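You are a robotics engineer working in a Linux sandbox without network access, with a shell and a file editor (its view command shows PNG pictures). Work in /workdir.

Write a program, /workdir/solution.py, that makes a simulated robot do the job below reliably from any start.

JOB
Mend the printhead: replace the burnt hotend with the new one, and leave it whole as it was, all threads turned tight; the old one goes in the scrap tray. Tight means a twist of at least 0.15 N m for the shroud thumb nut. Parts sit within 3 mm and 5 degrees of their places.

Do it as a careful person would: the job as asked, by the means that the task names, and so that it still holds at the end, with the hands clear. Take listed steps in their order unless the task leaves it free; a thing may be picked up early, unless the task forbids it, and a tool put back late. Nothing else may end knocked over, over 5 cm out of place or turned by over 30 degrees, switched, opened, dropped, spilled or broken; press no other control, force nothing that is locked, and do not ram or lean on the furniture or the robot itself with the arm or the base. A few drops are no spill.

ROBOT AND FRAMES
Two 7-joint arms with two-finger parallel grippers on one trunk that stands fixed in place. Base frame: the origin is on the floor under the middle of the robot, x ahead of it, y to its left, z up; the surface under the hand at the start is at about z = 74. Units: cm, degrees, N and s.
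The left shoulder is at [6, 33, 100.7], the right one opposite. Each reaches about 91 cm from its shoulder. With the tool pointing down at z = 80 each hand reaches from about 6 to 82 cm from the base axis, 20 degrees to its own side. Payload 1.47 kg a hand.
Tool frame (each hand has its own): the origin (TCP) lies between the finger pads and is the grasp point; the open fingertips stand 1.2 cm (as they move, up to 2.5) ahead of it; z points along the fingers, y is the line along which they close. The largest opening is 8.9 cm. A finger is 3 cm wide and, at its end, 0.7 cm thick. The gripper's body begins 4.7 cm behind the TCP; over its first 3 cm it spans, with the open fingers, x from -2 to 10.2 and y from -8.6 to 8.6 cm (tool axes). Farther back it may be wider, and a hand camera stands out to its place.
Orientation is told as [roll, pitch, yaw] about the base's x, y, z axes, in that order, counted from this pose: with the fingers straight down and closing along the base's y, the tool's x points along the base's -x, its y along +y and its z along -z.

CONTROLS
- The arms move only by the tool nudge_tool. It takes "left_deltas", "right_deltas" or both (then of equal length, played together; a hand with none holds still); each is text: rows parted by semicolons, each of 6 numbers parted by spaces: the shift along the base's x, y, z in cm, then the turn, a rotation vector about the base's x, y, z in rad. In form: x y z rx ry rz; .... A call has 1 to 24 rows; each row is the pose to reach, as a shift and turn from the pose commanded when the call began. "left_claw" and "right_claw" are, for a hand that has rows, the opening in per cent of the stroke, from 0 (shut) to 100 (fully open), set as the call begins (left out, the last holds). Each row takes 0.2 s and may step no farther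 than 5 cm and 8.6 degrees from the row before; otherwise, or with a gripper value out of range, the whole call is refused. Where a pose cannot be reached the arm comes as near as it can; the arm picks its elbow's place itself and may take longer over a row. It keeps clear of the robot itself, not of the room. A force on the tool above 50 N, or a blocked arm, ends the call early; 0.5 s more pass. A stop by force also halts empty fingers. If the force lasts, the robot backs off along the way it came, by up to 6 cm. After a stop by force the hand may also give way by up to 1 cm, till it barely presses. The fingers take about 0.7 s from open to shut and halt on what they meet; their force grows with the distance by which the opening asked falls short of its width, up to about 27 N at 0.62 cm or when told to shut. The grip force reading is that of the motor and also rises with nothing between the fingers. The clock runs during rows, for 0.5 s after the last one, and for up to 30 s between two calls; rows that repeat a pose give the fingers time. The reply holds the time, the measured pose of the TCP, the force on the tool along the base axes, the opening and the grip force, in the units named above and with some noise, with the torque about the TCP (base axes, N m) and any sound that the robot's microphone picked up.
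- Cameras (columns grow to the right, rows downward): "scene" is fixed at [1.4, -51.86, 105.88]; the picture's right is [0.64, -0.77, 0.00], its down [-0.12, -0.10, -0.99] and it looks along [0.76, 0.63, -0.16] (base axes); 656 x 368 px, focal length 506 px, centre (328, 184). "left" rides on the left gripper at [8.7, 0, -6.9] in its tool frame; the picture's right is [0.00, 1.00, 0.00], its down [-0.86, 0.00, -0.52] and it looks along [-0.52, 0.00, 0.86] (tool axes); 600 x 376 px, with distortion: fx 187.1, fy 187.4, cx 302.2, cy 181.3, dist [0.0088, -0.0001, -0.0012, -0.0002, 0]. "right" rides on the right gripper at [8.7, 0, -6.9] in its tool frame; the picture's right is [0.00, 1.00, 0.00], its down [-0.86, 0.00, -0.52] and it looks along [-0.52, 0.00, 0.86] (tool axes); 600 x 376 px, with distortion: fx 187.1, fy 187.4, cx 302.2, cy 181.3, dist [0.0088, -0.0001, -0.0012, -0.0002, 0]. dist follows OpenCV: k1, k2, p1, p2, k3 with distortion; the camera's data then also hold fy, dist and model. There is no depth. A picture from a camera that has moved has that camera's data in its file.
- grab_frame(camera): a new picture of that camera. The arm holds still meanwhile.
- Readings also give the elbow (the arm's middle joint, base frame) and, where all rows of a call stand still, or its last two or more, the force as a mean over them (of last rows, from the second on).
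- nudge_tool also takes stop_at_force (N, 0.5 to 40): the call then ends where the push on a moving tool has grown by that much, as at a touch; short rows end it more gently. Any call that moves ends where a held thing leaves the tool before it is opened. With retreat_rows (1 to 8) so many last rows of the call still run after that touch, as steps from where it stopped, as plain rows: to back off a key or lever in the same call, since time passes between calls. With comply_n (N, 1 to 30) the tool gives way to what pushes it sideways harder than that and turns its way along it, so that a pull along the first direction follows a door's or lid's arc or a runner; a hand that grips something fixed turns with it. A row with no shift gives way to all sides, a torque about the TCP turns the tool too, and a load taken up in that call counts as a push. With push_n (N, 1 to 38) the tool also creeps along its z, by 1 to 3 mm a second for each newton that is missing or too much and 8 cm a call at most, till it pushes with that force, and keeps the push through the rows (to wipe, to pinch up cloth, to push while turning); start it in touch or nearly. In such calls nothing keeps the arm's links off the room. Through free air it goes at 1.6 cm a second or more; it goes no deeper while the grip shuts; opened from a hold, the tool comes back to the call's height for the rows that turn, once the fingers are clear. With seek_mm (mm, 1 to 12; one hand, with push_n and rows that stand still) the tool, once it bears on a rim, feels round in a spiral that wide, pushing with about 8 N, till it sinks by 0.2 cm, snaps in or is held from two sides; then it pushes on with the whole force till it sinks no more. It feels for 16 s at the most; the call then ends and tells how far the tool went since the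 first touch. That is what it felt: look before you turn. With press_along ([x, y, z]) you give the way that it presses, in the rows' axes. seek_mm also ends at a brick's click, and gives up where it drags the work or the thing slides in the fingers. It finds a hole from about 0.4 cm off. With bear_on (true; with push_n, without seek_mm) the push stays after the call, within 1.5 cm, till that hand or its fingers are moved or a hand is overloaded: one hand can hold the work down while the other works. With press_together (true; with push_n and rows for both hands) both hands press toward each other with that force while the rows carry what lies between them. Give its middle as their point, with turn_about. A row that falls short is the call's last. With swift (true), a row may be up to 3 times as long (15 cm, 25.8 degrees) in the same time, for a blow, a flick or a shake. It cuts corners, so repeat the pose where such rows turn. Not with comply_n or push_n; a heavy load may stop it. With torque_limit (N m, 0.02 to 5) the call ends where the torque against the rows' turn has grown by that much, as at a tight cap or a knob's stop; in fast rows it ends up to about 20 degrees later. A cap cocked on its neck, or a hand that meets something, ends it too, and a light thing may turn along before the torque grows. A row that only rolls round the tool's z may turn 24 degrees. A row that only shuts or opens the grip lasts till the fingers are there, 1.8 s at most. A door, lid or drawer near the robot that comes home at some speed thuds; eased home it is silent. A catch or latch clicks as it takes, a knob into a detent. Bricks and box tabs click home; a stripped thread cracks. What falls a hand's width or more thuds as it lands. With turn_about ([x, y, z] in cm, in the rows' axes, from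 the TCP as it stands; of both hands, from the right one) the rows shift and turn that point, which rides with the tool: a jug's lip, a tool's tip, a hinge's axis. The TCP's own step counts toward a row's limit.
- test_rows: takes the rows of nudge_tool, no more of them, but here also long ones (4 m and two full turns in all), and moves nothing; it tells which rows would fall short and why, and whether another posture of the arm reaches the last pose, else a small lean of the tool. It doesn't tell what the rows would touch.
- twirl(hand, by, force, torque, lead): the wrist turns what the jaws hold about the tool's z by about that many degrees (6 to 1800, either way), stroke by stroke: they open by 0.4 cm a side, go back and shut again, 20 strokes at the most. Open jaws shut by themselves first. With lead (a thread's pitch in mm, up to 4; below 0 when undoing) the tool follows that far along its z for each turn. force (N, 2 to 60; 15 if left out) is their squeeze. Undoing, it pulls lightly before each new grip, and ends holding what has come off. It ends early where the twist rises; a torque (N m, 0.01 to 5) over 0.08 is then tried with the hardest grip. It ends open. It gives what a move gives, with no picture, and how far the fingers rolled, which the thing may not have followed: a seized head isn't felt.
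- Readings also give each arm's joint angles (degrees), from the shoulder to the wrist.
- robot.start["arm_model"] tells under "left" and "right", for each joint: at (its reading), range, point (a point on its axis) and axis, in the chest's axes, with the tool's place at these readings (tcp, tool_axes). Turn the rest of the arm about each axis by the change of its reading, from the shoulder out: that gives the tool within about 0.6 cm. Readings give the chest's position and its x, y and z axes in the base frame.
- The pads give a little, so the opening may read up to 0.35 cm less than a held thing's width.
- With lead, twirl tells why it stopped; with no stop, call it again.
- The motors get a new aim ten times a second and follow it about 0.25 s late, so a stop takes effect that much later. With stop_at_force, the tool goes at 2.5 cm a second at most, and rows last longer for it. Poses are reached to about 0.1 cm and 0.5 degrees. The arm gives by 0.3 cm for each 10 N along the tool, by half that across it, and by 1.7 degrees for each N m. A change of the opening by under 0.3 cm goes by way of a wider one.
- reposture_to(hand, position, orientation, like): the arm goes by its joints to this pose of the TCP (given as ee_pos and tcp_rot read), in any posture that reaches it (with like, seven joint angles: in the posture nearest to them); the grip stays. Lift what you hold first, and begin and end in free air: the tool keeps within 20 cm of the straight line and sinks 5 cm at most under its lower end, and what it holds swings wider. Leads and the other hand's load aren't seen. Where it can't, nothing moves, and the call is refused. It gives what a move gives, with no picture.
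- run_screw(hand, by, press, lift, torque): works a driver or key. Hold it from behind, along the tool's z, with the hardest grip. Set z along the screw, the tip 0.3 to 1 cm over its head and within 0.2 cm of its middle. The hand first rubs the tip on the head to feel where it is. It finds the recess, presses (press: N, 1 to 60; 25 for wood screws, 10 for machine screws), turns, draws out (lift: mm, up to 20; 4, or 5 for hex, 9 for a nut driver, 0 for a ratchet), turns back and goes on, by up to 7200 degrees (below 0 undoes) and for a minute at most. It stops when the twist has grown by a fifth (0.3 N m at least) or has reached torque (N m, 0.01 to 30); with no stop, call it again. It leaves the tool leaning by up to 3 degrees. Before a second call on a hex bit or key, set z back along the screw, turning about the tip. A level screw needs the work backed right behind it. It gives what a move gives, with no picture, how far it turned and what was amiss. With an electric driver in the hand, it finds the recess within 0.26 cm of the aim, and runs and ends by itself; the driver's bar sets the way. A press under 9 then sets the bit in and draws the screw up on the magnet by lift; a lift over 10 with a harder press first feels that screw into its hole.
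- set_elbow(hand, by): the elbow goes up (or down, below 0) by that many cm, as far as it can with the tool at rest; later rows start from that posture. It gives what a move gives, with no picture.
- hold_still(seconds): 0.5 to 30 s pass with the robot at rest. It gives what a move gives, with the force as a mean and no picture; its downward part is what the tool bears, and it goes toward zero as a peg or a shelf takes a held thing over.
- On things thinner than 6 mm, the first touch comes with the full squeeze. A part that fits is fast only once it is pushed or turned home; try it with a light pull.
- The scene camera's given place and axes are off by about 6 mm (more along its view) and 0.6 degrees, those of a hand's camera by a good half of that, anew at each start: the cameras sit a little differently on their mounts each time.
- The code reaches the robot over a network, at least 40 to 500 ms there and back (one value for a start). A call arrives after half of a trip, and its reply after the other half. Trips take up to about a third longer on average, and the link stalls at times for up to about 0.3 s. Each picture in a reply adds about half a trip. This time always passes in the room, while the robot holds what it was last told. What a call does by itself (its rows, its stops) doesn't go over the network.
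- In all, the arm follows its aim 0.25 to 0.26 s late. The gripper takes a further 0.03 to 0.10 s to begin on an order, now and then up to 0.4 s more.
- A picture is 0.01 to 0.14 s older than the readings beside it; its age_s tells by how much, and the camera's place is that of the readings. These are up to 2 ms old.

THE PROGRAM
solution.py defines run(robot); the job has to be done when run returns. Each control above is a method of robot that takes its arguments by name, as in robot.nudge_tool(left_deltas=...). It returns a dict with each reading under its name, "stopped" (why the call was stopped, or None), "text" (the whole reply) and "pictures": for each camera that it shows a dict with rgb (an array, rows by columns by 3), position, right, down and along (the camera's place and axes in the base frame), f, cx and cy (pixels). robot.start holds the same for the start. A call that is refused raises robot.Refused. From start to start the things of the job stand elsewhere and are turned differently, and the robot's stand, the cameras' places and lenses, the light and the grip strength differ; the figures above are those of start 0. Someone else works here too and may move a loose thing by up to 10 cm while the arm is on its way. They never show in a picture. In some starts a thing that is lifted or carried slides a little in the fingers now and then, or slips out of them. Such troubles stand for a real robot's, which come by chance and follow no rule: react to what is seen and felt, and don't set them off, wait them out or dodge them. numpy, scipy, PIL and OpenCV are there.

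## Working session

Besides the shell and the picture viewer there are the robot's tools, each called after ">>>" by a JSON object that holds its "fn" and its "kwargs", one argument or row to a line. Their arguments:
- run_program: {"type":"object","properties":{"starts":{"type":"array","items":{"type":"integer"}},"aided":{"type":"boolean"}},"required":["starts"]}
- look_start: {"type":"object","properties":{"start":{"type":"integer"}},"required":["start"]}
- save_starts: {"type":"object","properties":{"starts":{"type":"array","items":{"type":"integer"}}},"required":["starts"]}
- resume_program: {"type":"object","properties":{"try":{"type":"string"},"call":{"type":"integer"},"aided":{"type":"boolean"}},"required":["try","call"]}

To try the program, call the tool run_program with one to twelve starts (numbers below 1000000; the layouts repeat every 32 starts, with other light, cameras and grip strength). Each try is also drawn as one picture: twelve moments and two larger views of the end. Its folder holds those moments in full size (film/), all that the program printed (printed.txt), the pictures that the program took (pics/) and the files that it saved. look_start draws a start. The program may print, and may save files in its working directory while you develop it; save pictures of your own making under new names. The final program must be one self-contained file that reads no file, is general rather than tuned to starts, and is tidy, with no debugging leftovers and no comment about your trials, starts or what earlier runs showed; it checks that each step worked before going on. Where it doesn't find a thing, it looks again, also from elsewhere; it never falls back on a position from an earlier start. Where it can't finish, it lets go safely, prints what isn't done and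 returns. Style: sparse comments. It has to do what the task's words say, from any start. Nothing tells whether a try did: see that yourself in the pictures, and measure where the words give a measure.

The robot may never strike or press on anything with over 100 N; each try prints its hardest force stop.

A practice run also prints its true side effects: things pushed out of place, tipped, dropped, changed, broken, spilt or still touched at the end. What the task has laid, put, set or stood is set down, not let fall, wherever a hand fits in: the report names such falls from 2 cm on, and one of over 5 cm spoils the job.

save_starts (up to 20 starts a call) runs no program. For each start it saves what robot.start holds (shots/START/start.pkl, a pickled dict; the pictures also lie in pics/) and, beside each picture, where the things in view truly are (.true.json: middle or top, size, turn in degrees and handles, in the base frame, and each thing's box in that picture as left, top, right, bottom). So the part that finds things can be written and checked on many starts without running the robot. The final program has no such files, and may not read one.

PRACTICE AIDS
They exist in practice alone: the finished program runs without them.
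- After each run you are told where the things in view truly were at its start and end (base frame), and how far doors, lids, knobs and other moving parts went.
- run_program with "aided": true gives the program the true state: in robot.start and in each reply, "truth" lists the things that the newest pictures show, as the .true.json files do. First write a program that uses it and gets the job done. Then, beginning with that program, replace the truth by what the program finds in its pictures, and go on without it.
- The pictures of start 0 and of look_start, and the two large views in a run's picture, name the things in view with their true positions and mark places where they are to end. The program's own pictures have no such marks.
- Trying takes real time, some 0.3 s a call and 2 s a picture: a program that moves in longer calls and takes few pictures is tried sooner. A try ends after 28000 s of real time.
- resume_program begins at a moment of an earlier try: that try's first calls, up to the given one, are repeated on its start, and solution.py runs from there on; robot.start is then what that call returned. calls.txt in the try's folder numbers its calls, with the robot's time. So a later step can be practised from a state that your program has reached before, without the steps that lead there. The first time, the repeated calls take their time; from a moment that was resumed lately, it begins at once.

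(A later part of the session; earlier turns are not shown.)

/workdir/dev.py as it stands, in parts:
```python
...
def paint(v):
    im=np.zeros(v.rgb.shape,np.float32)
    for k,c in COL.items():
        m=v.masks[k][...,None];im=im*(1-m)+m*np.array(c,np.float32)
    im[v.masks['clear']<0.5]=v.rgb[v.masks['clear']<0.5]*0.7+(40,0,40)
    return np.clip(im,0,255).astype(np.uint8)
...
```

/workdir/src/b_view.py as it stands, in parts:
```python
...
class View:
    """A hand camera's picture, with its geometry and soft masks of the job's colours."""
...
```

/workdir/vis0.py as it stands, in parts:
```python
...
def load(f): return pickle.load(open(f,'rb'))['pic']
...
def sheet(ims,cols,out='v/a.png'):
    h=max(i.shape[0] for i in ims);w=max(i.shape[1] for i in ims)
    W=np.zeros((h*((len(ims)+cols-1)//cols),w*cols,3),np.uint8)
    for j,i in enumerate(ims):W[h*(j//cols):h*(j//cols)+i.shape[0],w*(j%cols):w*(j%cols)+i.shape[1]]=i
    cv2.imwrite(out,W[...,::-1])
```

```bash
cd /workdir; cut -c1-210 runs/016_start0/log.txt | sed -n 1,235p
```

```text
STEP 1 survey after call 0 real 0
   1    1.6 r nudge 5 [52.0, -15.96, 99.0] y-9.9 t[-0.1, -20.0] w 8.86 F [0.9, 0.2, 0.4] J7 -130.5 {'claw': 100.0}  
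   2    3.3 l nudge 5 [52.04, 15.98, 98.93] y10.1 t[-0.2, -19.8] w 8.85 F [-0.2, -0.4, 0.1] J7 -128.6 {'claw': 100.0}  
   3 look left
   4 look right
        fit yellow [74.91, -16.15, 75.4] y79.0 t[0.0, 0.0] moved [0.47, 0.97, 0.0] score 0.87
        fit yellow [75.22, -16.19, 75.4] y80.1 t[0.0, 0.0] moved [0.25, -0.23, 0.0] score 0.91
        fit blue [67.83, 20.81, 75.1] y136.9 t[0.0, 0.0] moved [0.28, -0.29, 0.0] score 0.72
        fit blue [67.51, 21.1, 75.1] y132.4 t[0.0, 0.0] moved [0.36, -0.41, 0.0] score 0.76
   5    6.5 r nudge 9 [35.84, -30.06, 99.92] y-30.1 t[-0.1, 0.2] w 8.86 F [0.9, -0.4, 1.1] J7 -122.2   
   6    8.6 l nudge 7 [64.15, 5.35, 91.02] y24.9 t[0.1, -0.3] w 8.85 F [0.0, 0.5, -0.4] J7 -142.0 {'claw': 100.0}  
   7 look left
        fit green [66.52, 9.85, 80.35] y0.7 t[0.0, 0.0] moved [0.4, -0.3, 0.0] score 0.62
        fit green [66.54, 0.51, 80.35] y0.7 t[0.0, 0.0] moved [0.31, -0.05, 0.0] score 0.76
   8   10.4 l nudge 4 [66.68, 5.27, 85.56] y24.9 t[0.1, 0.2] w 8.85 F [0.0, 0.2, -0.4] J7 -143.7 {'claw': 100.0}  
   9 look left
        truth fan shroud [66.5, 5.5, 79.1] -90.0 0 [77.7, 80.5] in tool [0.04, 0.27, 6.46]
        truth shroud thumb nut [66.5, 10.3, 80.4] -90.0 0 [79.5, 81.2] in tool [-1.97, 4.63, 5.16]
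        truth shroud thumb nut [66.5, 0.7, 80.4] -90.0 0 [79.5, 81.2] in tool [2.07, -4.08, 5.16]
        truth burnt hotend [66.2, 5.5, 78.0] -90.0 0 [76.9, 79.1] in tool [0.31, 0.4, 7.56]
        fit green [66.75, 10.19, 80.35] y-0.2 t[0.0, 0.0] moved [0.04, 0.11, 0.0] score 0.70
        fit green [66.74, 0.54, 80.35] y-0.2 t[0.0, 0.0] moved [0.06, 0.06, 0.0] score 0.79
  10   13.0 l nudge 8 [66.71, 5.4, 85.48] y80.2 t[-0.0, -0.1] w 8.85 F [-0.2, -0.4, 0.4] J7 -91.5 {'claw': 100.0}  
  11 look left
        truth fan shroud [66.5, 5.5, 79.1] -90.0 0 [77.7, 80.5] in tool [-0.05, 0.22, 6.38]
        truth shroud thumb nut [66.5, 10.3, 80.4] -90.0 0 [79.5, 81.2] in tool [-4.78, 1.04, 5.09]
        truth shroud thumb nut [66.5, 0.7, 80.4] -90.0 0 [79.5, 81.2] in tool [4.68, -0.59, 5.07]
        truth burnt hotend [66.2, 5.5, 78.0] -90.0 0 [76.9, 79.1] in tool [0.0, 0.52, 7.48]
        fit green [66.78, 10.7, 80.35] y-0.1 t[0.0, 0.0] moved [0.08, 0.45, 0.0] score 0.70
        fit green [66.72, 0.86, 80.35] y-0.1 t[0.0, 0.0] moved [0.04, 0.2, 0.0] score 0.80
  12   15.6 l nudge 8 [66.47, 5.59, 85.46] y130.1 t[0.0, 0.0] w 8.85 F [-0.4, -1.2, -0.2] J7 -44.6 {'claw': 100.0}  
  13 look left
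        truth fan shroud [66.5, 5.5, 79.1] -90.0 0 [77.7, 80.5] in tool [0.09, 0.04, 6.36]
        truth shroud thumb nut [66.5, 10.3, 80.4] -90.0 0 [79.5, 81.2] in tool [-3.58, -3.06, 5.06]
        truth shroud thumb nut [66.5, 0.7, 80.4] -90.0 0 [79.5, 81.2] in tool [3.76, 3.13, 5.06]
        truth burnt hotend [66.2, 5.5, 78.0] -90.0 0 [76.9, 79.1] in tool [-0.11, 0.26, 7.46]
        fit green [66.5, 10.26, 80.35] y-0.0 t[0.0, 0.0] moved [0.0, -0.1, 0.0] score 0.42
        fit green [66.42, 0.73, 80.35] y-0.0 t[0.0, 0.0] moved [-0.07, -0.03, 0.0] score 0.77
  14   18.4 l nudge 9 [66.58, 5.59, 85.52] y-170.1 t[0.1, 0.1] w 8.85 F [0.6, -0.3, 0.1] J7 12.9 {'claw': 100.0}  
  15 look left
        truth fan shroud [66.5, 5.5, 79.1] -90.0 0 [77.7, 80.5] in tool [-0.11, 0.06, 6.42]
        truth shroud thumb nut [66.5, 10.3, 80.4] -90.0 0 [79.5, 81.2] in tool [0.72, -4.66, 5.11]
        truth shroud thumb nut [66.5, 0.7, 80.4] -90.0 0 [79.5, 81.2] in tool [-0.93, 4.79, 5.13]
        truth burnt hotend [66.2, 5.5, 78.0] -90.0 0 [76.9, 79.1] in tool [-0.4, 0.01, 7.52]
        fit green [66.51, 10.32, 80.35] y-0.1 t[0.0, 0.0] moved [0.0, -0.03, 0.0] score 0.73
        fit green [66.46, 0.66, 80.35] y-0.1 t[0.0, 0.0] moved [-0.02, -0.09, 0.0] score 0.73
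  16   21.5 l nudge 10 [66.44, 5.52, 85.49] y-105.2 t[0.1, 0.0] w 8.85 F [-0.5, -0.5, 0.5] J7 75.5 {'claw': 100.0}  
  17 look left
        truth fan shroud [66.5, 5.5, 79.1] -90.0 0 [77.7, 80.5] in tool [-0.0, 0.05, 6.39]
        truth shroud thumb nut [66.5, 10.3, 80.4] -90.0 0 [79.5, 81.2] in tool [4.63, -1.2, 5.09]
        truth shroud thumb nut [66.5, 0.7, 80.4] -90.0 0 [79.5, 81.2] in tool [-4.64, 1.31, 5.09]
        truth burnt hotend [66.2, 5.5, 78.0] -90.0 0 [76.9, 79.1] in tool [-0.08, -0.24, 7.49]
        fit green [66.52, 10.3, 80.35] y-0.1 t[0.0, 0.0] moved [-0.01, -0.03, 0.0] score 0.84
        fit green [66.46, 0.59, 80.35] y-0.1 t[0.0, 0.0] moved [-0.05, -0.14, 0.0] score 0.72
     == calibrate cpu 1.0 ('[66.51, 5.54, 74.0] y-0.2 t[0.0, 0.0]', [0.151, 0.079, -0.474, -0.006, 0.009, 0.001])
     == survey cpu 1.3 ('[79.28, 14.79, 74.0] y-1.0 t[0.0, 0.0]', np.float64(42.50748896929645), ['[74.91, -16.15, 75.4] y79.0 t[0.0, 0.0]', '[67.83, 20.81, 75.1] y136.9 t[0.0, 0.0]'])
STEP 2 take_off_nut after call 17 real 28
  18   26.8 l nudge 21 [66.57, 10.37, 85.62] y89.9 t[-0.3, -0.0] w 4.22 F [0.5, -0.2, -0.1] J7 -87.8 {'claw': 47.46}  
  19   27.7 l nudge 1 [66.56, 10.33, 85.57] y90.0 t[-0.3, -0.0] w 4.22 F [-0.4, -0.1, 1.0] J7 -87.7 {'claw': 47.46}  
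  20   28.7 l nudge 2 [66.47, 10.29, 85.52] y90.0 t[0.4, -0.1] w 4.27 F [0.1, 0.1, 0.3] J7 -87.5 {'claw': 47.46}  
  21   31.2 l nudge 9 [66.59, 10.36, 82.43] y90.0 t[0.5, -0.1] w 4.26 F [-0.5, -0.2, -0.5] J7 -88.2 {'force': 5.0}  
  22   32.1 l nudge 1 [66.5, 10.35, 82.62] y89.6 t[-0.1, 0.0] w 4.29 F [-0.1, -0.2, 0.4] J7 -88.6   
  23   98.7 l twirl 1 [66.54, 10.33, 82.89] y-20.6 t[-0.0, -0.6] w 3.26 F [-0.5, -0.1, -0.5] J7 163.0 {'by': -1800.0, 'lead': -0.8, 'force': 40.0} -970.0 
  24  172.4 l twirl 1 [66.5, 10.3, 83.14] y-20.3 t[1.0, -0.6] w 3.26 F [0.0, 0.5, -0.4] J7 168.3 {'by': -1800.0, 'lead': -0.8, 'force': 40.0} -900.0 
  25  202.8 l twirl 1 [66.4, 10.31, 83.69] y-30.6 t[1.1, -0.0] w 2.18 F [0.6, 0.7, -0.9] J7 159.5 {'by': -1800.0, 'lead': -0.8, 'force': 40.0} -350.0 it has come off its thread and is still held
  26  203.9 l nudge 2 [66.39, 10.31, 83.68] y-30.6 t[1.1, -0.0] w 2.18 F [-0.2, -0.4, -0.8] J7 159.5 {'claw': 0.0}  
  27  206.5 l nudge 10 [66.4, 10.3, 85.48] y-30.6 t[1.1, -0.0] w 2.18 F [0.2, 0.5, -0.4] J7 159.8 {'force': 12.0}  
  28  208.1 l nudge 4 [63.73, 17.36, 84.66] y-30.2 t[0.2, 0.0] w 2.18 F [-0.4, 0.2, -0.1] J7 153.2   
  29  209.7 l nudge 5 [63.61, 17.35, 79.68] y-30.7 t[-0.2, 0.1] w 2.18 F [-0.3, 0.3, 0.2] J7 151.0   
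  30  211.6 l nudge 6 [63.69, 17.43, 77.55] y-30.7 t[-0.3, 0.1] w 2.18 F [0.0, 0.4, -0.2] J7 150.3 {'force': 3.0}  
  31  213.3 l nudge 13 [63.73, 17.37, 77.15] y-30.7 t[-0.2, 0.1] w 2.18 F [0.2, 1.1, 0.2] J7 150.2 {'force': 2.5}   row 6 (left hand): the force on the tool changed by as much as was asked; the commanded pose n
  32  214.6 l nudge 2 [63.73, 17.37, 77.15] y-30.7 t[-0.2, 0.1] w 3.48 F [-1.2, -0.6, 0.2] J7 150.2 {'claw': 38.42}  
  33  216.3 l nudge 5 [63.63, 17.36, 81.61] y-30.7 t[-0.2, 0.1] w 3.48 F [-0.5, -1.1, 0.1] J7 151.6   
  34 look left
        truth new hotend [68.1, 21.1, 75.1] 43.0 0 [74.0, 76.2] in tool [-1.95, 5.52, 6.49]
        truth shroud thumb nut [63.7, 17.3, 74.9] -33.0 0 [74.0, 75.7] in tool [-0.1, 0.01, 6.71]
        fit green [63.8, 17.32, 74.85] y-123.7 t[0.0, 0.0] moved [0.08, -0.05, 0.0] score 0.81
STEP 3 take_off_nut after call 34 real 240
  35  217.8 l nudge 3 [63.7, 17.4, 84.18] y-30.8 t[-0.2, 0.1] w 3.48 F [-0.3, 0.4, -0.4] J7 152.3   
  36  222.7 l nudge 21 [65.65, 5.78, 85.11] y161.7 t[-0.0, -0.3] w 4.28 F [-0.8, 0.6, -0.6] J7 8.1 {'claw': 47.46}  
  37  225.4 l nudge 10 [66.51, 0.72, 85.54] y89.7 t[-0.3, 0.2] w 4.28 F [0.0, 0.1, 0.0] J7 -55.9 {'claw': 47.46}  
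  38  226.4 l nudge 2 [66.53, 0.74, 85.58] y89.7 t[0.4, 0.1] w 4.28 F [0.9, -0.2, 0.3] J7 -56.1 {'claw': 47.46}  
  39  228.8 l nudge 9 [66.46, 0.75, 82.49] y89.7 t[0.4, 0.1] w 4.28 F [-0.1, -0.6, -0.2] J7 -55.8 {'force': 5.0}  
  40  294.3 l twirl 1 [66.55, 0.73, 82.7] y-40.0 t[-0.7, -0.2] w 3.28 F [-0.1, 0.3, -0.3] J7 159.4 {'by': -1800.0, 'lead': -0.8, 'force': 40.0} -950.0 
  41  368.2 l twirl 1 [66.49, 0.75, 82.93] y-40.1 t[-0.4, -0.6] w 3.28 F [0.1, 0.5, 0.2] J7 159.4 {'by': -1800.0, 'lead': -0.8, 'force': 40.0} -900.0 
  42  399.2 l twirl 1 [66.51, 0.78, 83.43] y-40.0 t[-0.2, -0.5] w 2.2 F [-0.4, -0.6, -0.2] J7 159.6 {'by': -1800.0, 'lead': -0.8, 'force': 40.0} -360.0 it has come off its thread and is still held
  43  400.3 l nudge 2 [66.51, 0.78, 83.44] y-40.0 t[-0.2, -0.5] w 2.2 F [-0.2, -0.9, -0.1] J7 159.6 {'claw': 0.0}  
  44  402.9 l nudge 10 [66.43, 0.75, 85.27] y-40.0 t[-0.2, -0.5] w 2.2 F [1.1, -1.3, -0.1] J7 159.9 {'force': 12.0}  
  45  404.5 l nudge 4 [63.74, -6.67, 83.64] y-39.9 t[-0.1, 0.0] w 2.2 F [0.0, 1.5, -0.4] J7 167.7   
  46  406.0 l nudge 4 [63.63, -6.64, 79.69] y-40.0 t[-0.1, -0.0] w 2.2 F [-0.4, 0.2, 0.1] J7 167.1   
  47  407.9 l nudge 6 [63.71, -6.58, 77.63] y-39.9 t[-0.1, 0.0] w 2.2 F [-0.1, 0.0, 0.0] J7 166.9 {'force': 3.0}  
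  48  410.1 l nudge 13 [63.78, -6.6, 76.99] y-40.0 t[-0.1, -0.0] w 2.2 F [0.7, 0.8, -0.4] J7 166.9 {'force': 2.5}   row 8 (left hand): the force on the tool changed by as much as was asked; the commanded pose n
  49  411.3 l nudge 2 [63.78, -6.6, 76.99] y-40.0 t[-0.1, -0.0] w 3.46 F [-0.2, 0.3, -0.1] J7 166.9 {'claw': 38.42}  
  50  413.0 l nudge 5 [63.67, -6.61, 81.48] y-39.9 t[-0.1, 0.0] w 3.46 F [-0.3, 0.8, 0.4] J7 167.3   
  51 look left
        truth shroud thumb nut [63.8, -6.6, 74.9] -46.0 0 [74.0, 75.7] in tool [-0.09, 0.1, 6.58]
        fit green [63.81, -6.62, 74.85] y-127.8 t[0.0, 0.0] moved [0.03, -0.01, 0.0] score 0.80
STEP 4 take_off_shroud after call 51 real 444
     == plan cpu 0.0 ('fan shroud', 'left', 'grip', '[0.0, 0.0, 2.95] y0.0 t[0.0, 0.0]', 'to', '[56.18, 5.36, 75.4] y-0.2 t[0.0, 0.0]', True)
  52  414.4 l nudge 2 [63.7, -6.53, 81.97] y-40.0 t[-0.1, -0.0] w 3.46 F [0.3, -0.4, -0.9] J7 167.3   
  53  419.2 l nudge 21 [65.13, -0.34, 84.28] y156.1 t[0.2, -0.0] w 6.69 F [-0.1, 0.4, 0.4] J7 8.3 {'claw': 74.58}  
  54  424.1 l nudge 21 [66.53, 5.49, 86.59] y-0.1 t[0.1, -0.1] w 6.69 F [0.1, 0.2, -0.8] J7 -142.7 {'claw': 74.58}  
  55  425.3 l nudge 3 [66.52, 5.53, 85.05] y-0.1 t[-0.0, -0.1] w 5.69 F [-0.3, 0.0, 0.8] J7 -142.3 {'claw': 63.28}  
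  56  427.8 l nudge 9 [66.49, 5.51, 82.0] y-0.1 t[0.1, -0.1] w 5.69 F [0.0, -0.2, -0.7] J7 -141.6 {'force': 5.0}  
  57  429.6 l nudge 2 [66.47, 5.54, 81.99] y-0.4 t[-0.1, 0.3] w 4.01 F [-0.3, 0.6, 0.5] J7 -142.3 {'claw': 0.0}  
  58 look left
        truth fan shroud [66.5, 5.5, 79.1] -90.0 0 [77.7, 80.5] in tool [-0.05, -0.03, 2.89]
        truth burnt hotend [66.2, 5.5, 78.0] -90.0 0 [76.9, 79.1] in tool [0.25, -0.03, 3.99]
        fit orange [66.47, 5.53, 79.1] y-0.4 t[-0.1, 0.3] moved [-0.05, 0.0, 0.0] score 0.67
     == seen_hold cpu 0.0 [0.03, -0.05, 2.89]
  59  432.5 l nudge 10 [66.52, 5.49, 83.84] y-0.4 t[-0.2, 0.3] w 4.01 F [-0.6, -0.6, -1.1] J7 -142.7 {'force': 12.0}  
  60  433.8 l nudge 3 [66.49, 5.45, 85.86] y-0.5 t[-0.1, 0.3] w 4.01 F [-0.1, -0.2, -0.3] J7 -143.1   
  61  435.5 l nudge 5 [56.11, 5.55, 85.9] y-0.5 t[-0.1, -0.0] w 4.01 F [0.4, 0.4, 0.4] J7 -136.7   
  62  437.1 l nudge 5 [56.28, 5.34, 80.96] y0.0 t[0.2, -0.4] w 4.01 F [-0.7, -0.9, 0.0] J7 -133.6   
  63  438.9 l nudge 6 [56.21, 5.42, 78.84] y0.0 t[0.2, -0.4] w 4.01 F [0.1, -0.7, -0.3] J7 -132.7 {'force': 3.0}  
  64  440.8 l nudge 13 [56.24, 5.39, 78.31] y0.0 t[0.2, -0.4] w 4.01 F [0.4, -0.4, -0.4] J7 -132.4 {'force': 2.5}   row 6 (left hand): the force on the tool changed by as much as was asked; the commanded pose n
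  65  442.1 l nudge 2 [56.24, 5.39, 78.31] y0.0 t[0.2, -0.4] w 5.18 F [-0.8, -0.5, 0.1] J7 -132.4 {'claw': 58.76}  
  66  443.7 l nudge 5 [56.21, 5.44, 82.85] y0.0 t[0.2, -0.4] w 5.18 F [-0.3, -0.2, 0.7] J7 -134.4   
  67 look left
        truth fan shroud [56.3, 5.4, 75.4] -90.0 0 [74.0, 76.8] in tool [-0.04, -0.07, 7.45]
        fit orange [56.36, 5.38, 75.4] y0.1 t[0.0, 0.0] moved [0.13, 0.03, 0.0] score 0.72
STEP 5 scrap_old_hotend after call 67 real 466
     == plan cpu 0.1 ('burnt hotend', 'left', 'grip', '[-0.5, 0.0, 2.25] y0.0 t[0.0, 0.0]', 'to', '[56.18, 15.86, 75.1] y-0.2 t[0.0, 0.0]', False)
  68  445.7 l nudge 5 [66.02, 5.41, 84.67] y-0.2 t[-0.3, 0.2] w 5.18 F [0.0, 0.2, 0.4] J7 -142.2 {'claw': 58.76}  
  69  446.9 l nudge 3 [66.0, 5.61, 83.25] y-0.2 t[0.4, 0.0] w 4.19 F [-0.2, -0.1, -0.3] J7 -141.6 {'claw': 47.46}  
  70  449.4 l nudge 9 [66.04, 5.58, 80.3] y-0.2 t[0.4, 0.0] w 4.19 F [0.6, 0.7, 0.2] J7 -141.0 {'force': 5.0}  
  71  450.8 l nudge 2 [66.02, 5.56, 80.3] y-0.2 t[0.4, 0.0] w 2.2 F [-1.4, -0.8, 0.3] J7 -141.0 {'claw': 0.0}  
  72  453.5 l nudge 10 [66.02, 5.51, 82.07] y-0.2 t[0.4, 0.0] w 2.2 F [-0.2, 0.2, 0.5] J7 -141.4 {'force': 12.0}  
  73  454.8 l nudge 3 [66.03, 5.5, 84.94] y-0.2 t[0.4, 0.0] w 2.2 F [0.4, -0.6, -0.6] J7 -142.0   
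  74  456.6 l nudge 6 [55.61, 15.93, 85.05] y-0.2 t[-0.1, 0.1] w 2.2 F [-0.4, -0.2, -0.5] J7 -147.7   
  75  458.3 l nudge 5 [55.88, 15.87, 79.99] y-0.2 t[-0.1, 0.0] w 2.2 F [-0.4, -0.1, -0.4] J7 -144.4   
  76  460.1 l nudge 6 [55.64, 15.85, 78.01] y-0.2 t[-0.1, 0.0] w 2.2 F [0.9, -0.3, 0.0] J7 -143.0 {'force': 3.0}  
  77  462.2 l nudge 13 [55.64, 15.82, 77.43] y-0.2 t[-0.1, 0.0] w 2.2 F [0.5, 0.4, 0.6] J7 -142.6 {'force': 2.5}   row 7 (left hand): the force on the tool changed by as much as was asked; the commanded pose no
  78  463.4 l nudge 2 [55.64, 15.82, 77.43] y-0.2 t[-0.1, 0.0] w 3.4 F [0.3, -0.1, 0.4] J7 -142.6 {'claw': 38.42}  
  79  465.1 l nudge 5 [55.58, 15.81, 81.88] y-0.2 t[-0.1, 0.0] w 3.4 F [0.5, 0.6, 0.4] J7 -145.4   
     == plan cpu 0.0 ('burnt hotend', 'right', 'grip', '[-0.5, 0.0, 2.25] y0.0 t[0.0, 0.0]', 'to', '[74.91, -16.15, 75.5] y15.0 t[0.0, 0.0]', True)
  80  468.1 l nudge 12 [36.04, 30.01, 100.04] y30.0 t[-0.1, -0.0] w 3.4 F [0.0, 0.0, -0.4] J7 -160.9   
  81  472.6 r nudge 19 [55.59, 15.93, 81.84] y-0.3 t[-0.3, 0.1] w 5.19 F [1.2, 0.2, -0.1] J7 -142.8 {'claw': 58.76}  
  82 look right
        truth burnt hotend [55.8, 15.8, 75.1] -90.0 0 [74.0, 76.2] in tool [-0.22, -0.09, 6.74]
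        fit grey [56.15, 15.84, 75.1] y1.0 t[0.0, 0.0] moved [0.02, 0.03, 0.0] score 0.80
  83  474.1 r nudge 3 [55.63, 15.72, 80.41] y1.1 t[0.3, 0.2] w 4.21 F [-0.4, -0.5, 0.3] J7 -144.7 {'claw': 47.46}  
  84  476.6 r nudge 9 [55.69, 15.77, 77.3] y1.0 t[0.3, 0.2] w 4.21 F [0.6, -0.6, -1.0] J7 -144.8 {'force': 5.0}  
  85  478.0 r nudge 2 [55.74, 15.86, 77.41] y1.1 t[0.4, 0.1] w 2.18 F [0.6, -0.4, 1.0] J7 -144.7 {'claw': 0.0}  
  86  479.8 r nudge 5 [55.71, 15.74, 84.89] y1.0 t[0.4, 0.2] w 2.18 F [0.1, -0.6, -1.0] J7 -143.5   
  87  483.3 r nudge 14 [74.49, -16.2, 84.83] y14.9 t[-0.1, -0.2] w 2.18 F [0.4, -0.1, -1.6] J7 -175.3   
  88  484.7 r nudge 4 [74.47, -16.25, 81.32] y14.9 t[0.0, -0.3] w 2.18 F [-0.1, 1.0, -0.4] J7 -174.9   
  89 look right
        truth burnt hotend [74.5, -16.2, 79.0] -75.0 0 [77.9, 80.1] in tool [-0.03, 0.04, 2.32]
        truth scrap tray [75.1, -16.0, 75.4] -101.0 0 [74.0, 76.8] in tool [-0.64, 0.08, 5.92]
        fit yellow [75.34, -15.99, 75.4] y79.6 t[0.0, 0.0] moved [0.43, 0.16, 0.0] score 0.88
  90  490.0 r nudge 21 [74.61, -16.09, 81.41] y-147.2 t[-0.1, -0.1] w 2.18 F [0.0, 1.0, -0.2] J7 -21.1   
  91  492.9 r nudge 11 [74.47, -16.1, 81.37] y134.8 t[0.2, 0.2] w 2.18 F [-0.1, -0.7, -0.5] J7 53.1   
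  92  493.9 r nudge 2 [74.59, -16.04, 80.44] y134.9 t[0.2, 0.2] w 2.18 F [0.5, -0.3, -0.3] J7 53.1   
  93  495.8 r nudge 6 [74.52, -16.16, 78.37] y134.9 t[0.2, 0.2] w 2.18 F [-0.4, -0.2, 0.5] J7 52.9 {'force': 3.0}  
  94  497.6 r nudge 13 [74.55, -16.16, 77.81] y134.9 t[0.2, 0.2] w 2.18 F [0.3, 0.6, -0.6] J7 52.8 {'force': 2.5}  row 6 (right hand): the force on the tool changed by as much as was asked; the commanded pose n
  95  498.8 r nudge 2 [74.55, -16.17, 77.81] y134.9 t[0.2, 0.2] w 3.38 F [-0.7, 0.4, -0.4] J7 52.8 {'claw': 38.42}  
  96  500.4 r nudge 5 [74.54, -16.19, 82.29] y134.9 t[0.2, 0.2] w 3.38 F [0.1, 0.5, 0.7] J7 53.3   
  97 look right
        truth burnt hotend [74.5, -16.2, 75.5] 45.0 0 [74.4, 76.6] in tool [-0.04, 0.01, 6.79]
        truth scrap tray [75.1, -16.0, 75.4] -101.0 0 [74.0, 76.8] in tool [0.24, -0.55, 6.89]
        fit grey [74.01, -15.57, 75.5] y135.6 t[0.0, 0.0] moved [-0.25, 0.31, 0.0] score 0.52
STEP 6 fit_new_hotend after call 97 real 505
     == plan cpu 0.0 ('new hotend', 'left', 'grip', '[-0.5, 0.0, 2.25] y0.0 t[0.0, 0.0]', 'to', '[66.51, 5.54, 78.0] y-0.2 t[0.0, 0.0]', True)
  98  505.6 r nudge 21 [42.12, -27.69, 97.2] y-61.1 t[0.0, -0.2] w 3.38 F [-0.4, 0.1, -0.1] J7 -107.9   
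  99  507.3 r nudge 5 [36.02, -30.04, 99.95] y-29.9 t[-0.2, -0.0] w 3.38 F [-0.2, 0.5, -0.5] J7 -136.2   
 100  511.1 l nudge 15 [68.16, 20.42, 81.88] y136.7 t[0.1, -0.1] w 5.2 F [-1.0, 0.3, -0.1] J7 -18.0 {'claw': 58.76}  
 101 look left
        truth new hotend [68.1, 21.1, 75.1] 43.0 0 [74.0, 76.2] in tool [-0.5, -0.47, 6.78]
        truth shroud thumb nut [63.7, 17.3, 74.9] -33.0 0 [74.0, 75.7] in tool [-1.09, 5.32, 6.99]
        fit blue [67.85, 21.34, 75.1] y132.7 t[0.0, 0.0] moved [0.02, 0.53, 0.0] score 0.80
 102  512.6 l nudge 3 [68.19, 20.95, 80.32] y132.8 t[0.1, -0.1] w 4.18 F [0.3, -0.2, -0.1] J7 -21.8 {'claw': 47.46}  
 103  515.1 l nudge 9 [68.19, 21.04, 77.39] y132.8 t[0.1, -0.1] w 4.18 F [-0.5, 0.4, -0.4] J7 -20.6 {'force': 5.0}  
 104  516.5 l nudge 2 [68.18, 21.07, 77.38] y132.8 t[0.1, -0.1] w 2.17 F [0.2, 0.6, -0.6] J7 -20.6 {'claw': 0.0}  
 105 look left
        truth new hotend [68.1, 21.1, 75.1] 43.0 0 [74.0, 76.2] in tool [-0.07, 0.03, 2.28]
        truth shroud thumb nut [63.7, 17.3, 74.9] -33.0 0 [74.0, 75.7] in tool [-0.27, 5.84, 2.49]
        fit blue [67.96, 21.3, 75.1] y132.8 t[0.1, -0.1] moved [0.07, -0.07, -0.0] score 0.81
     == seen_hold cpu 0.1 [-0.32, 0.0, 2.28]
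 106  518.6 l nudge 5 [68.26, 21.01, 84.85] y132.8 t[0.0, 0.0] w 2.17 F [-0.3, -1.1, -0.3] J7 -22.6   
 107  522.8 l nudge 18 [65.92, 5.59, 84.82] y0.3 t[-0.2, 0.1] w 2.17 F [0.4, 0.0, 0.5] J7 -134.7   
 108  524.1 l nudge 3 [65.88, 5.48, 82.21] y-0.7 t[0.3, 0.0] w 2.17 F [0.1, 0.2, -0.5] J7 -134.2   
 109 look left
        truth new hotend [66.0, 5.5, 79.9] -91.0 0 [78.8, 81.0] in tool [-0.12, 0.01, 2.31]
        fit blue [66.19, 5.49, 79.93] y-0.7 t[0.3, -0.0] moved [-0.01, 0.0, 0.0] score 0.86
     == seen_hold cpu 0.0 [-0.31, 0.0, 2.28]
 110  525.2 l nudge 1 [65.89, 5.47, 82.21] y-0.2 t[0.2, -0.0] w 2.17 F [-0.7, 0.0, -0.9] J7 -133.7   
 111  526.1 l nudge 1 [65.81, 5.56, 82.19] y-0.2 t[-0.5, 0.0] w 2.17 F [-0.8, 0.5, -0.5] J7 -133.9   
 112  526.9 l nudge 1 [65.94, 5.63, 82.2] y-0.2 t[0.3, -0.1] w 2.17 F [-0.2, 0.5, 0.5] J7 -133.8   
 113  527.8 l nudge 1 [65.95, 5.46, 82.14] y-0.2 t[0.2, -0.0] w 2.17 F [0.2, 0.8, -0.5] J7 -133.7   
 114  528.6 l nudge 1 [65.86, 5.53, 82.26] y-0.2 t[-0.5, 0.0] w 2.17 F [-0.4, 0.5, -0.1] J7 -133.9   
 115  529.6 l nudge 1 [65.94, 5.52, 82.18] y-0.1 t[0.2, -0.0] w 2.17 F [-0.7, -0.6, -0.3] J7 -133.8   
 116  532.1 l nudge 9 [65.94, 5.62, 81.3] y-0.2 t[0.2, -0.0] w 2.17 F [-0.1, -0.4, -1.0] J7 -133.7 {'force': 3.0}  
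 117  534.7 l nudge 20 [66.11, 5.58, 81.35] y-0.2 t[0.2, -0.0] w 2.17 F [-2.0, 1.1, 0.0] J7 -134.0 {'force': 2.5}  row 10 (left hand): the force on the tool changed by as much as was asked; the commanded pose n
 118  538.7 l nudge 15 [66.12, 5.55, 80.29] y-0.2 t[0.2, -0.0] w 2.17 F [0.2, 0.3, 0.8] J7 -133.7 {'force': 6.0}  row 15 (left hand): the force on the tool changed by as much as was asked; the commanded pose no
 119  539.9 l nudge 2 [66.13, 5.58, 80.28] y-0.2 t[0.2, -0.0] w 4.21 F [-0.5, -0.2, 0.1] J7 -133.7 {'claw': 47.46}  
 120  541.6 l nudge 5 [66.11, 5.55, 83.25] y-0.2 t[0.2, -0.0] w 4.21 F [-0.3, 0.2, 0.0] J7 -134.5   
 121 look left
        truth new hotend [66.2, 5.6, 78.0] -90.0 0 [76.9, 79.1] in tool [-0.09, 0.03, 5.25]
        fit blue [66.36, 5.56, 78.0] y-0.7 t[0.0, 0.0] moved [-0.16, 0.02, 0.0] score 0.86
STEP 7 fit_shroud after call 121 real 533
     == plan cpu 0.0 ('fan shroud', 'left', 'grip', '[0.0, 0.0, 2.95] y0.0 t[0.0, 0.0]', 'to', '[66.51, 5.54, 79.1] y-0.2 t[0.0, 0.0]', True)
 122  542.9 l nudge 2 [66.11, 5.59, 83.9] y-0.2 t[0.2, -0.0] w 4.21 F [-0.5, 0.3, 0.7] J7 -134.7   
 123  544.5 l nudge 5 [56.45, 5.43, 83.77] y0.3 t[-0.0, 0.2] w 6.61 F [1.2, -0.2, 0.1] J7 -125.0 {'claw': 74.58}  
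 124  545.6 l nudge 2 [56.38, 5.32, 82.93] y-0.1 t[-0.1, -0.3] w 6.61 F [0.6, -0.1, 0.2] J7 -124.1 {'claw': 74.58}  
 125 look left
        truth fan shroud [56.3, 5.4, 75.4] -90.0 0 [74.0, 76.8] in tool [0.12, 0.09, 7.53]
        fit orange [56.33, 5.36, 75.4] y0.0 t[0.0, 0.0] moved [-0.03, -0.02, 0.0] score 0.72
 126  547.1 l nudge 3 [56.31, 5.37, 81.3] y-0.0 t[-0.1, -0.2] w 5.6 F [-0.7, -0.8, 0.3] J7 -123.5 {'claw': 63.28}  
 127  549.6 l nudge 9 [56.22, 5.34, 78.37] y-0.0 t[-0.1, -0.2] w 5.6 F [-0.7, 0.0, -0.5] J7 -122.2 {'force': 5.0}  
 128  551.0 l nudge 2 [56.27, 5.32, 78.47] y-0.0 t[0.2, 0.1] w 4.01 F [0.5, -0.3, 3.1] J7 -122.3 {'claw': 0.0}  
 129 look left
        truth fan shroud [56.3, 5.3, 75.4] -90.0 0 [74.0, 76.8] in tool [-0.04, -0.03, 3.07]
        fit orange [56.29, 5.33, 75.4] y-0.0 t[0.2, 0.1] moved [-0.03, 0.0, 0.0] score 0.71
     == seen_hold cpu 0.1 [0.03, 0.03, 3.07]
 130  553.1 l nudge 5 [56.25, 5.38, 85.79] y-0.0 t[0.2, 0.1] w 4.01 F [0.4, -0.5, 0.3] J7 -125.7   
 131  554.7 l nudge 5 [66.6, 5.49, 86.02] y0.0 t[-0.2, 0.0] w 4.01 F [-0.2, -1.4, -0.1] J7 -136.2   
 132  555.9 l nudge 3 [66.51, 5.45, 83.87] y0.0 t[-0.2, 0.0] w 4.01 F [0.6, -0.5, 0.5] J7 -135.6   
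 133 look left
        truth new hotend [66.2, 5.6, 78.0] -90.0 0 [76.9, 79.1] in tool [0.31, 0.17, 5.87]
        truth fan shroud [66.6, 5.4, 80.8] -90.0 0 [79.4, 82.3] in tool [-0.09, -0.04, 3.07]
        fit orange [66.61, 5.47, 80.8] y-0.0 t[-0.2, -0.0] moved [0.13, 0.0, 0.0] score 0.76
PRINT Trying again: the fan shroud does not lie right in the fingers.
 134  557.5 l nudge 3 [66.46, 5.43, 86.05] y0.0 t[-0.2, 0.0] w 4.01 F [-0.1, 0.4, 0.2] J7 -135.5   
 135  559.2 l nudge 5 [56.24, 5.41, 86.01] y-0.0 t[0.3, 0.1] w 4.01 F [-0.8, 0.3, -0.2] J7 -125.9   
 136  560.9 l nudge 5 [56.21, 5.25, 81.12] y-0.0 t[-0.1, -0.1] w 4.01 F [0.9, 0.4, -0.3] J7 -123.1   
 137  562.7 l nudge 6 [56.2, 5.34, 79.02] y0.0 t[0.0, -0.1] w 4.01 F [0.5, 0.2, -0.5] J7 -122.3 {'force': 3.0}  
 138  564.7 l nudge 13 [56.22, 5.36, 78.47] y0.0 t[0.0, -0.1] w 4.01 F [-0.9, -0.3, 0.4] J7 -122.2 {'force': 2.5}   row 7 (left hand): the force on the tool changed by as much as was asked; the commanded pose n
 139  566.0 l nudge 2 [56.22, 5.36, 78.47] y0.0 t[0.0, -0.1] w 5.26 F [0.0, 0.0, -1.0] J7 -122.2 {'claw': 58.76}  
 140  567.6 l nudge 5 [56.28, 5.42, 82.97] y0.0 t[0.0, -0.1] w 5.26 F [0.0, -0.5, -0.2] J7 -124.3   
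 141 look left
        truth fan shroud [56.3, 5.4, 75.4] -90.0 0 [74.0, 76.8] in tool [-0.01, -0.02, 7.57]
        fit orange [56.3, 5.37, 75.4] y0.2 t[0.0, 0.0] moved [0.11, -0.02, 0.0] score 0.73
     == plan cpu 0.0 ('fan shroud', 'left', 'grip', '[0.0, 0.0, 2.95] y0.0 t[0.0, 0.0]', 'to', '[66.51, 5.54, 79.1] y-0.2 t[0.0, 0.0]', True)
 142  568.9 l nudge 2 [56.36, 5.34, 82.83] y0.0 t[0.0, -0.1] w 6.55 F [0.1, 0.2, -0.1] J7 -124.3 {'claw': 74.58}  
```

```bash
cd /workdir && cat >> dev.py <<'EOF'
def RV(run,n):
    d=pickle.load(open(glob.glob('runs/%s/v%04d.pkl'%(run,n))[0],'rb'));v=View(d['pic'],d['mount'],d['width']);v.d=d;return v
def both(v,box=(60,330,150,450),sc=1.5):
    a,b,c,d=box
    return [cv2.resize(x[a:b,c:d],None,fx=sc,fy=sc,interpolation=cv2.INTER_CUBIC) for x in (np.clip(255*(v.rgb/255)**0.7,0,255).astype(np.uint8),paint(v))]
EOF
cat > look.py <<'EOF'
from dev import *
ims=[]
for a in sys.argv[1:]:
    r,n=a.split(':');r=r.replace('_','_start')
    for k in n.split(','):ims+=both(RV(r,int(k)))
sheet(ims,4)
EOF
python3 look.py 016_0:58,133,97,82 016_10:85,77 2>&1 | tail -3; grep -n -A4 "look" runs/016_start10/log.txt | tail -42 | cut -c1-200
```

```text
    d=pickle.load(open(glob.glob('runs/%s/v%04d.pkl'%(run,n))[0],'rb'));v=View(d['pic'],d['mount'],d['width']);v.d=d;return v
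                       ~~~~~~~~~~~~~~~~~~~~~~~~~~~~~~~~~~~~~~^^^
IndexError: list index out of range
--
48:  17 look left
49-        truth fan shroud [71.5, 20.5, 79.1] -90.0 0 [77.7, 80.5] in tool [-0.05, 0.11, 6.26]
50-        truth shroud thumb nut [71.5, 25.3, 80.4] -90.0 0 [79.5, 81.2] in tool [4.57, -1.15, 4.95]
51-        truth shroud thumb nut [71.5, 15.7, 80.4] -90.0 0 [79.5, 81.2] in tool [-4.69, 1.37, 4.97]
52-        truth burnt hotend [71.2, 20.5, 78.0] -90.0 0 [76.9, 79.1] in tool [-0.13, -0.18, 7.36]
--
74:  34 look left
75-        truth shroud thumb nut [62.8, 29.9, 74.9] -12.0 0 [74.0, 75.7] in tool [0.07, 0.02, 6.63]
76-        fit green [62.79, 29.91, 74.85] y-98.5 t[0.0, 0.0] moved [-0.01, 0.02, 0.0] score 0.81
77-STEP 3 take_off_nut after call 34 real 241
78-  35  230.0 l nudge 3 [62.8, 29.88, 84.08] y-10.1 t[-0.0, -0.2] w 3.48 F [0.4, 0.7, 1.2] J7 159.0   
--
98:  55 look left
99-        truth shroud thumb nut [61.4, 16.3, 74.9] -32.0 0 [74.0, 75.7] in tool [-0.04, 0.05, 6.84]
100-        fit green [61.4, 16.27, 74.85] y-118.4 t[0.0, 0.0] moved [0.02, 0.02, 0.0] score 0.81
101-STEP 4 take_off_shroud after call 55 real 440
102-     == plan cpu 0.0 ('fan shroud', 'left', 'grip', '[0.0, 0.0, 2.95] y180.0 t[0.0, 0.0]', 'to', '[56.76, 23.83, 75.4] y-0.1 t[0.0, 0.0]', True)
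--
108:  61 look left
109-        truth fan shroud [71.5, 20.6, 79.1] -90.0 0 [77.7, 80.5] in tool [0.05, -0.04, 2.95]
110-        truth burnt hotend [71.2, 20.5, 78.0] -90.0 0 [76.9, 79.1] in tool [-0.25, 0.06, 4.05]
111-        fit orange [71.46, 20.56, 79.1] y-0.1 t[0.2, -0.1] moved [-0.02, 0.0, -0.0] score 0.61
112-     == seen_hold cpu 0.0 [0.05, 0.02, 2.95]
--
121:  70 look left
122-        truth fan shroud [56.9, 23.8, 75.4] -90.0 0 [74.0, 76.8] in tool [0.18, -0.05, 7.36]
123-        fit orange [56.88, 23.86, 75.4] y-0.2 t[0.0, 0.0] moved [0.04, 0.08, 0.0] score 0.73
124-STEP 5 scrap_old_hotend after call 70 real 465
125-     == plan cpu 0.0 ('burnt hotend', 'left', 'grip', '[-0.5, 0.0, 2.25] y180.0 t[0.0, 0.0]', 'to', '[67.13, -0.68, 75.5] y0.0 t[0.0, 0.0]', True)
--
134:  79 look left
135-        truth burnt hotend [66.8, -0.6, 79.1] -90.0 1 [77.9, 80.2] in tool [0.18, 0.05, 2.15]
136-        truth scrap tray [67.3, -0.9, 75.4] -43.0 0 [74.0, 76.8] in tool [0.69, 0.35, 5.85]
137-        fit yellow [67.37, -0.93, 75.4] y137.6 t[0.0, 0.0] moved [0.24, -0.25, 0.0] score 0.80
138-  80  485.6 l nudge 2 [66.88, -0.95, 80.39] y-180.0 t[0.0, 0.0] w 2.21 F [0.1, 0.2, 0.7] J7 30.2   
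--
143:  85 look left
144-        truth burnt hotend [67.1, -0.9, 75.5] -90.0 0 [74.4, 76.6] in tool [0.22, -0.03, 6.8]
145-        truth scrap tray [67.3, -0.9, 75.4] -43.0 0 [74.0, 76.8] in tool [0.42, -0.03, 6.9]
146-        fit grey [66.34, -0.91, 75.5] y0.7 t[0.0, 0.0] moved [-1.05, 0.04, 0.0] score 0.38
147-        fit grey [73.81, 16.13, 75.1] y152.8 t[0.0, 0.0] moved [-0.1, 0.24, 0.0] score 0.65
```

```bash
cd /workdir && python3 look.py 016_0:58,133,97,82 016_10:85,79,61,13 2>&1 | tail -3; sed -n 1,150p runs/016_start10/log.txt | grep -v -E "truth|fit " | cut -c1-170 | sed -n '20,75p'
```

```text
     == survey cpu 1.3 ('[84.97, 28.82, 74.0] y0.0 t[0.0, 0.0]', np.float64(42.5), ['[67.13, -0.68, 75.4] y137.5 t[0.0, 0.0]', '[70.31, 35.11, 75.1] y155.3 t[0.0, 0.0]'])
STEP 2 take_off_nut after call 17 real 33
  18   33.3 l nudge 21 [71.55, 25.45, 85.57] y90.0 t[-0.1, -0.2] w 4.22 F [-0.4, -0.5, 0.6] J7 -102.4 {'claw': 47.46}  
  19   34.5 l nudge 1 [71.52, 25.21, 85.6] y89.6 t[-0.2, 0.2] w 4.22 F [-0.1, 0.1, -0.6] J7 -102.8 {'claw': 47.46}  
  20   35.9 l nudge 2 [71.46, 25.43, 85.54] y90.1 t[0.4, -0.1] w 4.22 F [-0.4, 0.1, -0.6] J7 -102.2 {'claw': 47.46}  
  21   38.6 l nudge 9 [71.34, 25.37, 82.5] y90.1 t[0.4, -0.1] w 4.22 F [0.5, 0.8, 0.9] J7 -102.7 {'force': 5.0}  
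  22   39.7 l nudge 1 [71.46, 25.4, 82.55] y90.1 t[-0.1, -0.2] w 4.22 F [-0.2, 0.3, 0.5] J7 -102.8   
  23  106.9 l twirl 1 [71.46, 25.34, 82.74] y-9.9 t[-0.4, 0.1] w 3.3 F [1.1, 0.2, 0.5] J7 159.8 {'by': -1800.0, 'lead': -0.8, 'force': 40.0} -980.0 
  24  180.5 l twirl 1 [71.53, 25.35, 83.03] y-10.0 t[-0.4, -0.5] w 3.3 F [-0.5, 0.5, 0.0] J7 163.3 {'by': -1800.0, 'lead': -0.8, 'force': 40.0} -900.0 
  25  211.5 l twirl 1 [71.51, 25.3, 83.65] y-10.1 t[-0.1, -0.6] w 2.19 F [-1.4, 0.1, 0.8] J7 163.9 {'by': -1800.0, 'lead': -0.8, 'force': 40.0} -360.0 it has come off its
  26  212.9 l nudge 2 [71.5, 25.3, 83.62] y-10.1 t[-0.1, -0.6] w 2.19 F [-0.3, 0.7, 0.2] J7 163.9 {'claw': 0.0}  
  27  215.9 l nudge 10 [71.51, 25.34, 85.38] y-10.1 t[-0.1, -0.6] w 2.19 F [0.3, -0.3, 0.1] J7 164.3 {'force': 12.0}  
  28  217.9 l nudge 5 [62.68, 29.78, 85.16] y-10.2 t[-0.1, 0.1] w 2.19 F [0.4, -0.4, 0.2] J7 159.5   
  29  219.8 l nudge 5 [62.85, 29.81, 79.65] y-10.1 t[-0.0, -0.2] w 2.19 F [0.8, -0.8, -0.4] J7 157.2   
  30  222.1 l nudge 6 [62.71, 29.78, 77.57] y-10.1 t[-0.0, -0.2] w 2.19 F [-0.3, 0.2, -1.2] J7 156.3 {'force': 3.0}  
  31  224.3 l nudge 13 [62.8, 29.89, 77.05] y-10.1 t[-0.0, -0.2] w 2.19 F [0.4, -0.1, 0.5] J7 156.0 {'force': 2.5}   row 7 (left hand): the force on the tool changed by a
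  32  225.8 l nudge 2 [62.8, 29.89, 77.05] y-10.1 t[-0.0, -0.2] w 3.48 F [-0.4, -0.1, -0.1] J7 156.0 {'claw': 38.42}  
  33  227.7 l nudge 5 [62.83, 29.87, 81.53] y-10.1 t[-0.0, -0.3] w 3.48 F [0.2, -0.1, -0.5] J7 157.9   
  34 look left
STEP 3 take_off_nut after call 34 real 241
  35  230.0 l nudge 3 [62.8, 29.88, 84.08] y-10.1 t[-0.0, -0.2] w 3.48 F [0.4, 0.7, 1.2] J7 159.0   
  36  235.1 l nudge 21 [68.26, 20.93, 84.99] y-175.3 t[0.1, 0.1] w 4.27 F [-0.4, 0.3, -0.3] J7 15.1 {'claw': 47.46}  
  37  238.6 l nudge 13 [71.44, 15.73, 85.54] y89.8 t[0.0, 0.0] w 4.27 F [-0.1, -0.5, 0.5] J7 -69.4 {'claw': 47.46}  
  38  239.9 l nudge 2 [71.49, 15.76, 85.54] y89.8 t[0.0, 0.0] w 4.27 F [-0.2, -0.5, 0.4] J7 -69.4 {'claw': 47.46}  
  39  242.8 l nudge 9 [71.51, 15.83, 82.6] y89.8 t[0.1, 0.0] w 4.27 F [1.1, 0.9, 0.4] J7 -69.1 {'force': 5.0}  
  40  243.9 l nudge 1 [71.5, 15.82, 82.63] y89.8 t[0.0, 0.0] w 4.27 F [-0.4, 0.0, 0.0] J7 -69.1   
  41  245.1 l nudge 1 [71.43, 15.65, 82.53] y89.8 t[0.0, 0.0] w 4.27 F [1.0, -0.3, -0.4] J7 -69.0   
  42  246.2 l nudge 1 [71.52, 15.82, 82.53] y89.8 t[0.0, 0.0] w 4.27 F [0.2, -0.1, -0.1] J7 -69.1   
  43  247.3 l nudge 1 [71.42, 15.76, 82.54] y89.8 t[0.0, 0.0] w 4.27 F [0.4, -0.1, -0.3] J7 -69.0   
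  44  314.3 l twirl 1 [71.53, 15.72, 82.83] y-19.9 t[0.0, -0.4] w 3.24 F [-0.3, 0.7, 0.7] J7 164.3 {'by': -1800.0, 'lead': -0.8, 'force': 40.0} -970.0 
  45  387.9 l twirl 1 [71.44, 15.72, 83.11] y-29.6 t[0.8, -0.4] w 3.24 F [0.3, -0.4, 0.1] J7 155.8 {'by': -1800.0, 'lead': -0.8, 'force': 40.0} -890.0 
  46  419.1 l twirl 1 [71.45, 15.74, 83.67] y-29.6 t[1.0, -0.4] w 2.22 F [0.2, 0.1, -0.1] J7 155.9 {'by': -1800.0, 'lead': -0.8, 'force': 40.0} -360.0 it has come off its
  47  420.5 l nudge 2 [71.44, 15.75, 83.66] y-29.6 t[1.0, -0.4] w 2.22 F [-0.8, 0.3, 0.3] J7 155.9 {'claw': 0.0}  
  48  423.4 l nudge 10 [71.41, 15.71, 85.51] y-29.6 t[1.0, -0.4] w 2.22 F [0.2, -0.2, -0.6] J7 156.2 {'force': 12.0}  
  49  425.4 l nudge 5 [61.23, 16.39, 82.67] y-29.5 t[0.3, 0.1] w 2.22 F [0.1, -1.2, -0.4] J7 155.7   
  50  427.2 l nudge 4 [61.24, 16.33, 79.66] y-29.5 t[-0.1, -0.2] w 2.22 F [-0.4, -0.7, -0.3] J7 154.3   
  51  429.3 l nudge 6 [61.29, 16.24, 77.6] y-29.5 t[-0.1, -0.2] w 2.22 F [0.3, -0.2, -0.8] J7 153.6 {'force': 3.0}  
  52  431.4 l nudge 13 [61.37, 16.26, 77.2] y-29.5 t[-0.1, -0.2] w 2.22 F [-0.2, -1.1, 0.3] J7 153.5 {'force': 2.5}   row 6 (left hand): the force on the tool changed by 
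  53  432.9 l nudge 2 [61.35, 16.38, 77.19] y-29.5 t[-0.1, -0.2] w 3.36 F [0.1, -0.5, 0.0] J7 153.4 {'claw': 38.42}  
  54  434.9 l nudge 5 [61.33, 16.3, 81.74] y-29.5 t[-0.1, -0.2] w 3.36 F [-0.1, 0.1, -0.2] J7 155.0   
  55 look left
STEP 4 take_off_shroud after call 55 real 440
     == plan cpu 0.0 ('fan shroud', 'left', 'grip', '[0.0, 0.0, 2.95] y180.0 t[0.0, 0.0]', 'to', '[56.76, 23.83, 75.4] y-0.1 t[0.0, 0.0]', True)
  56  437.0 l nudge 2 [61.28, 16.32, 82.18] y-29.5 t[-0.1, -0.2] w 3.36 F [0.1, 0.8, -1.1] J7 155.2   
  57  441.9 l nudge 20 [71.56, 20.56, 86.59] y179.8 t[-0.2, 0.1] w 6.68 F [-0.3, -0.5, -0.1] J7 11.0 {'claw': 74.58}  
  58  443.5 l nudge 3 [71.48, 20.55, 85.0] y179.9 t[-0.2, 0.1] w 5.67 F [0.2, -0.2, -0.6] J7 11.2 {'claw': 63.28}  
  59  446.4 l nudge 9 [71.45, 20.55, 82.07] y179.9 t[-0.2, 0.1] w 5.67 F [0.1, -0.5, -0.2] J7 11.2 {'force': 5.0}  
  60  448.3 l nudge 2 [71.44, 20.55, 82.05] y179.9 t[-0.2, 0.1] w 4.02 F [0.1, -0.3, -0.5] J7 11.2 {'claw': 0.0}  
  61 look left
     == seen_hold cpu 0.0 [0.05, 0.02, 2.95]
  62  451.9 l nudge 10 [71.4, 20.62, 83.86] y179.9 t[-0.2, 0.1] w 4.02 F [0.3, -0.5, -0.4] J7 11.2 {'force': 12.0}  
  63  453.5 l nudge 3 [71.37, 20.61, 85.93] y179.9 t[-0.2, 0.1] w 4.02 F [0.7, -0.4, -0.9] J7 11.1   
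  64  455.8 l nudge 7 [56.73, 23.8, 85.88] y179.9 t[0.3, -0.2] w 4.02 F [0.4, 0.2, -0.4] J7 10.0   
  65  457.8 l nudge 5 [56.72, 23.93, 81.04] y179.9 t[0.2, 0.2] w 4.02 F [-0.5, 0.5, 0.0] J7 10.2   
  66  459.9 l nudge 6 [56.75, 23.8, 78.95] y179.9 t[0.2, 0.1] w 4.02 F [0.3, 0.8, -0.5] J7 10.3 {'force': 3.0}  
  67  462.1 l nudge 13 [56.78, 23.8, 78.33] y179.9 t[0.2, 0.1] w 4.02 F [-0.9, -0.2, 0.0] J7 10.4 {'force': 2.5}   row 7 (left hand): the force on the tool changed by as 
```

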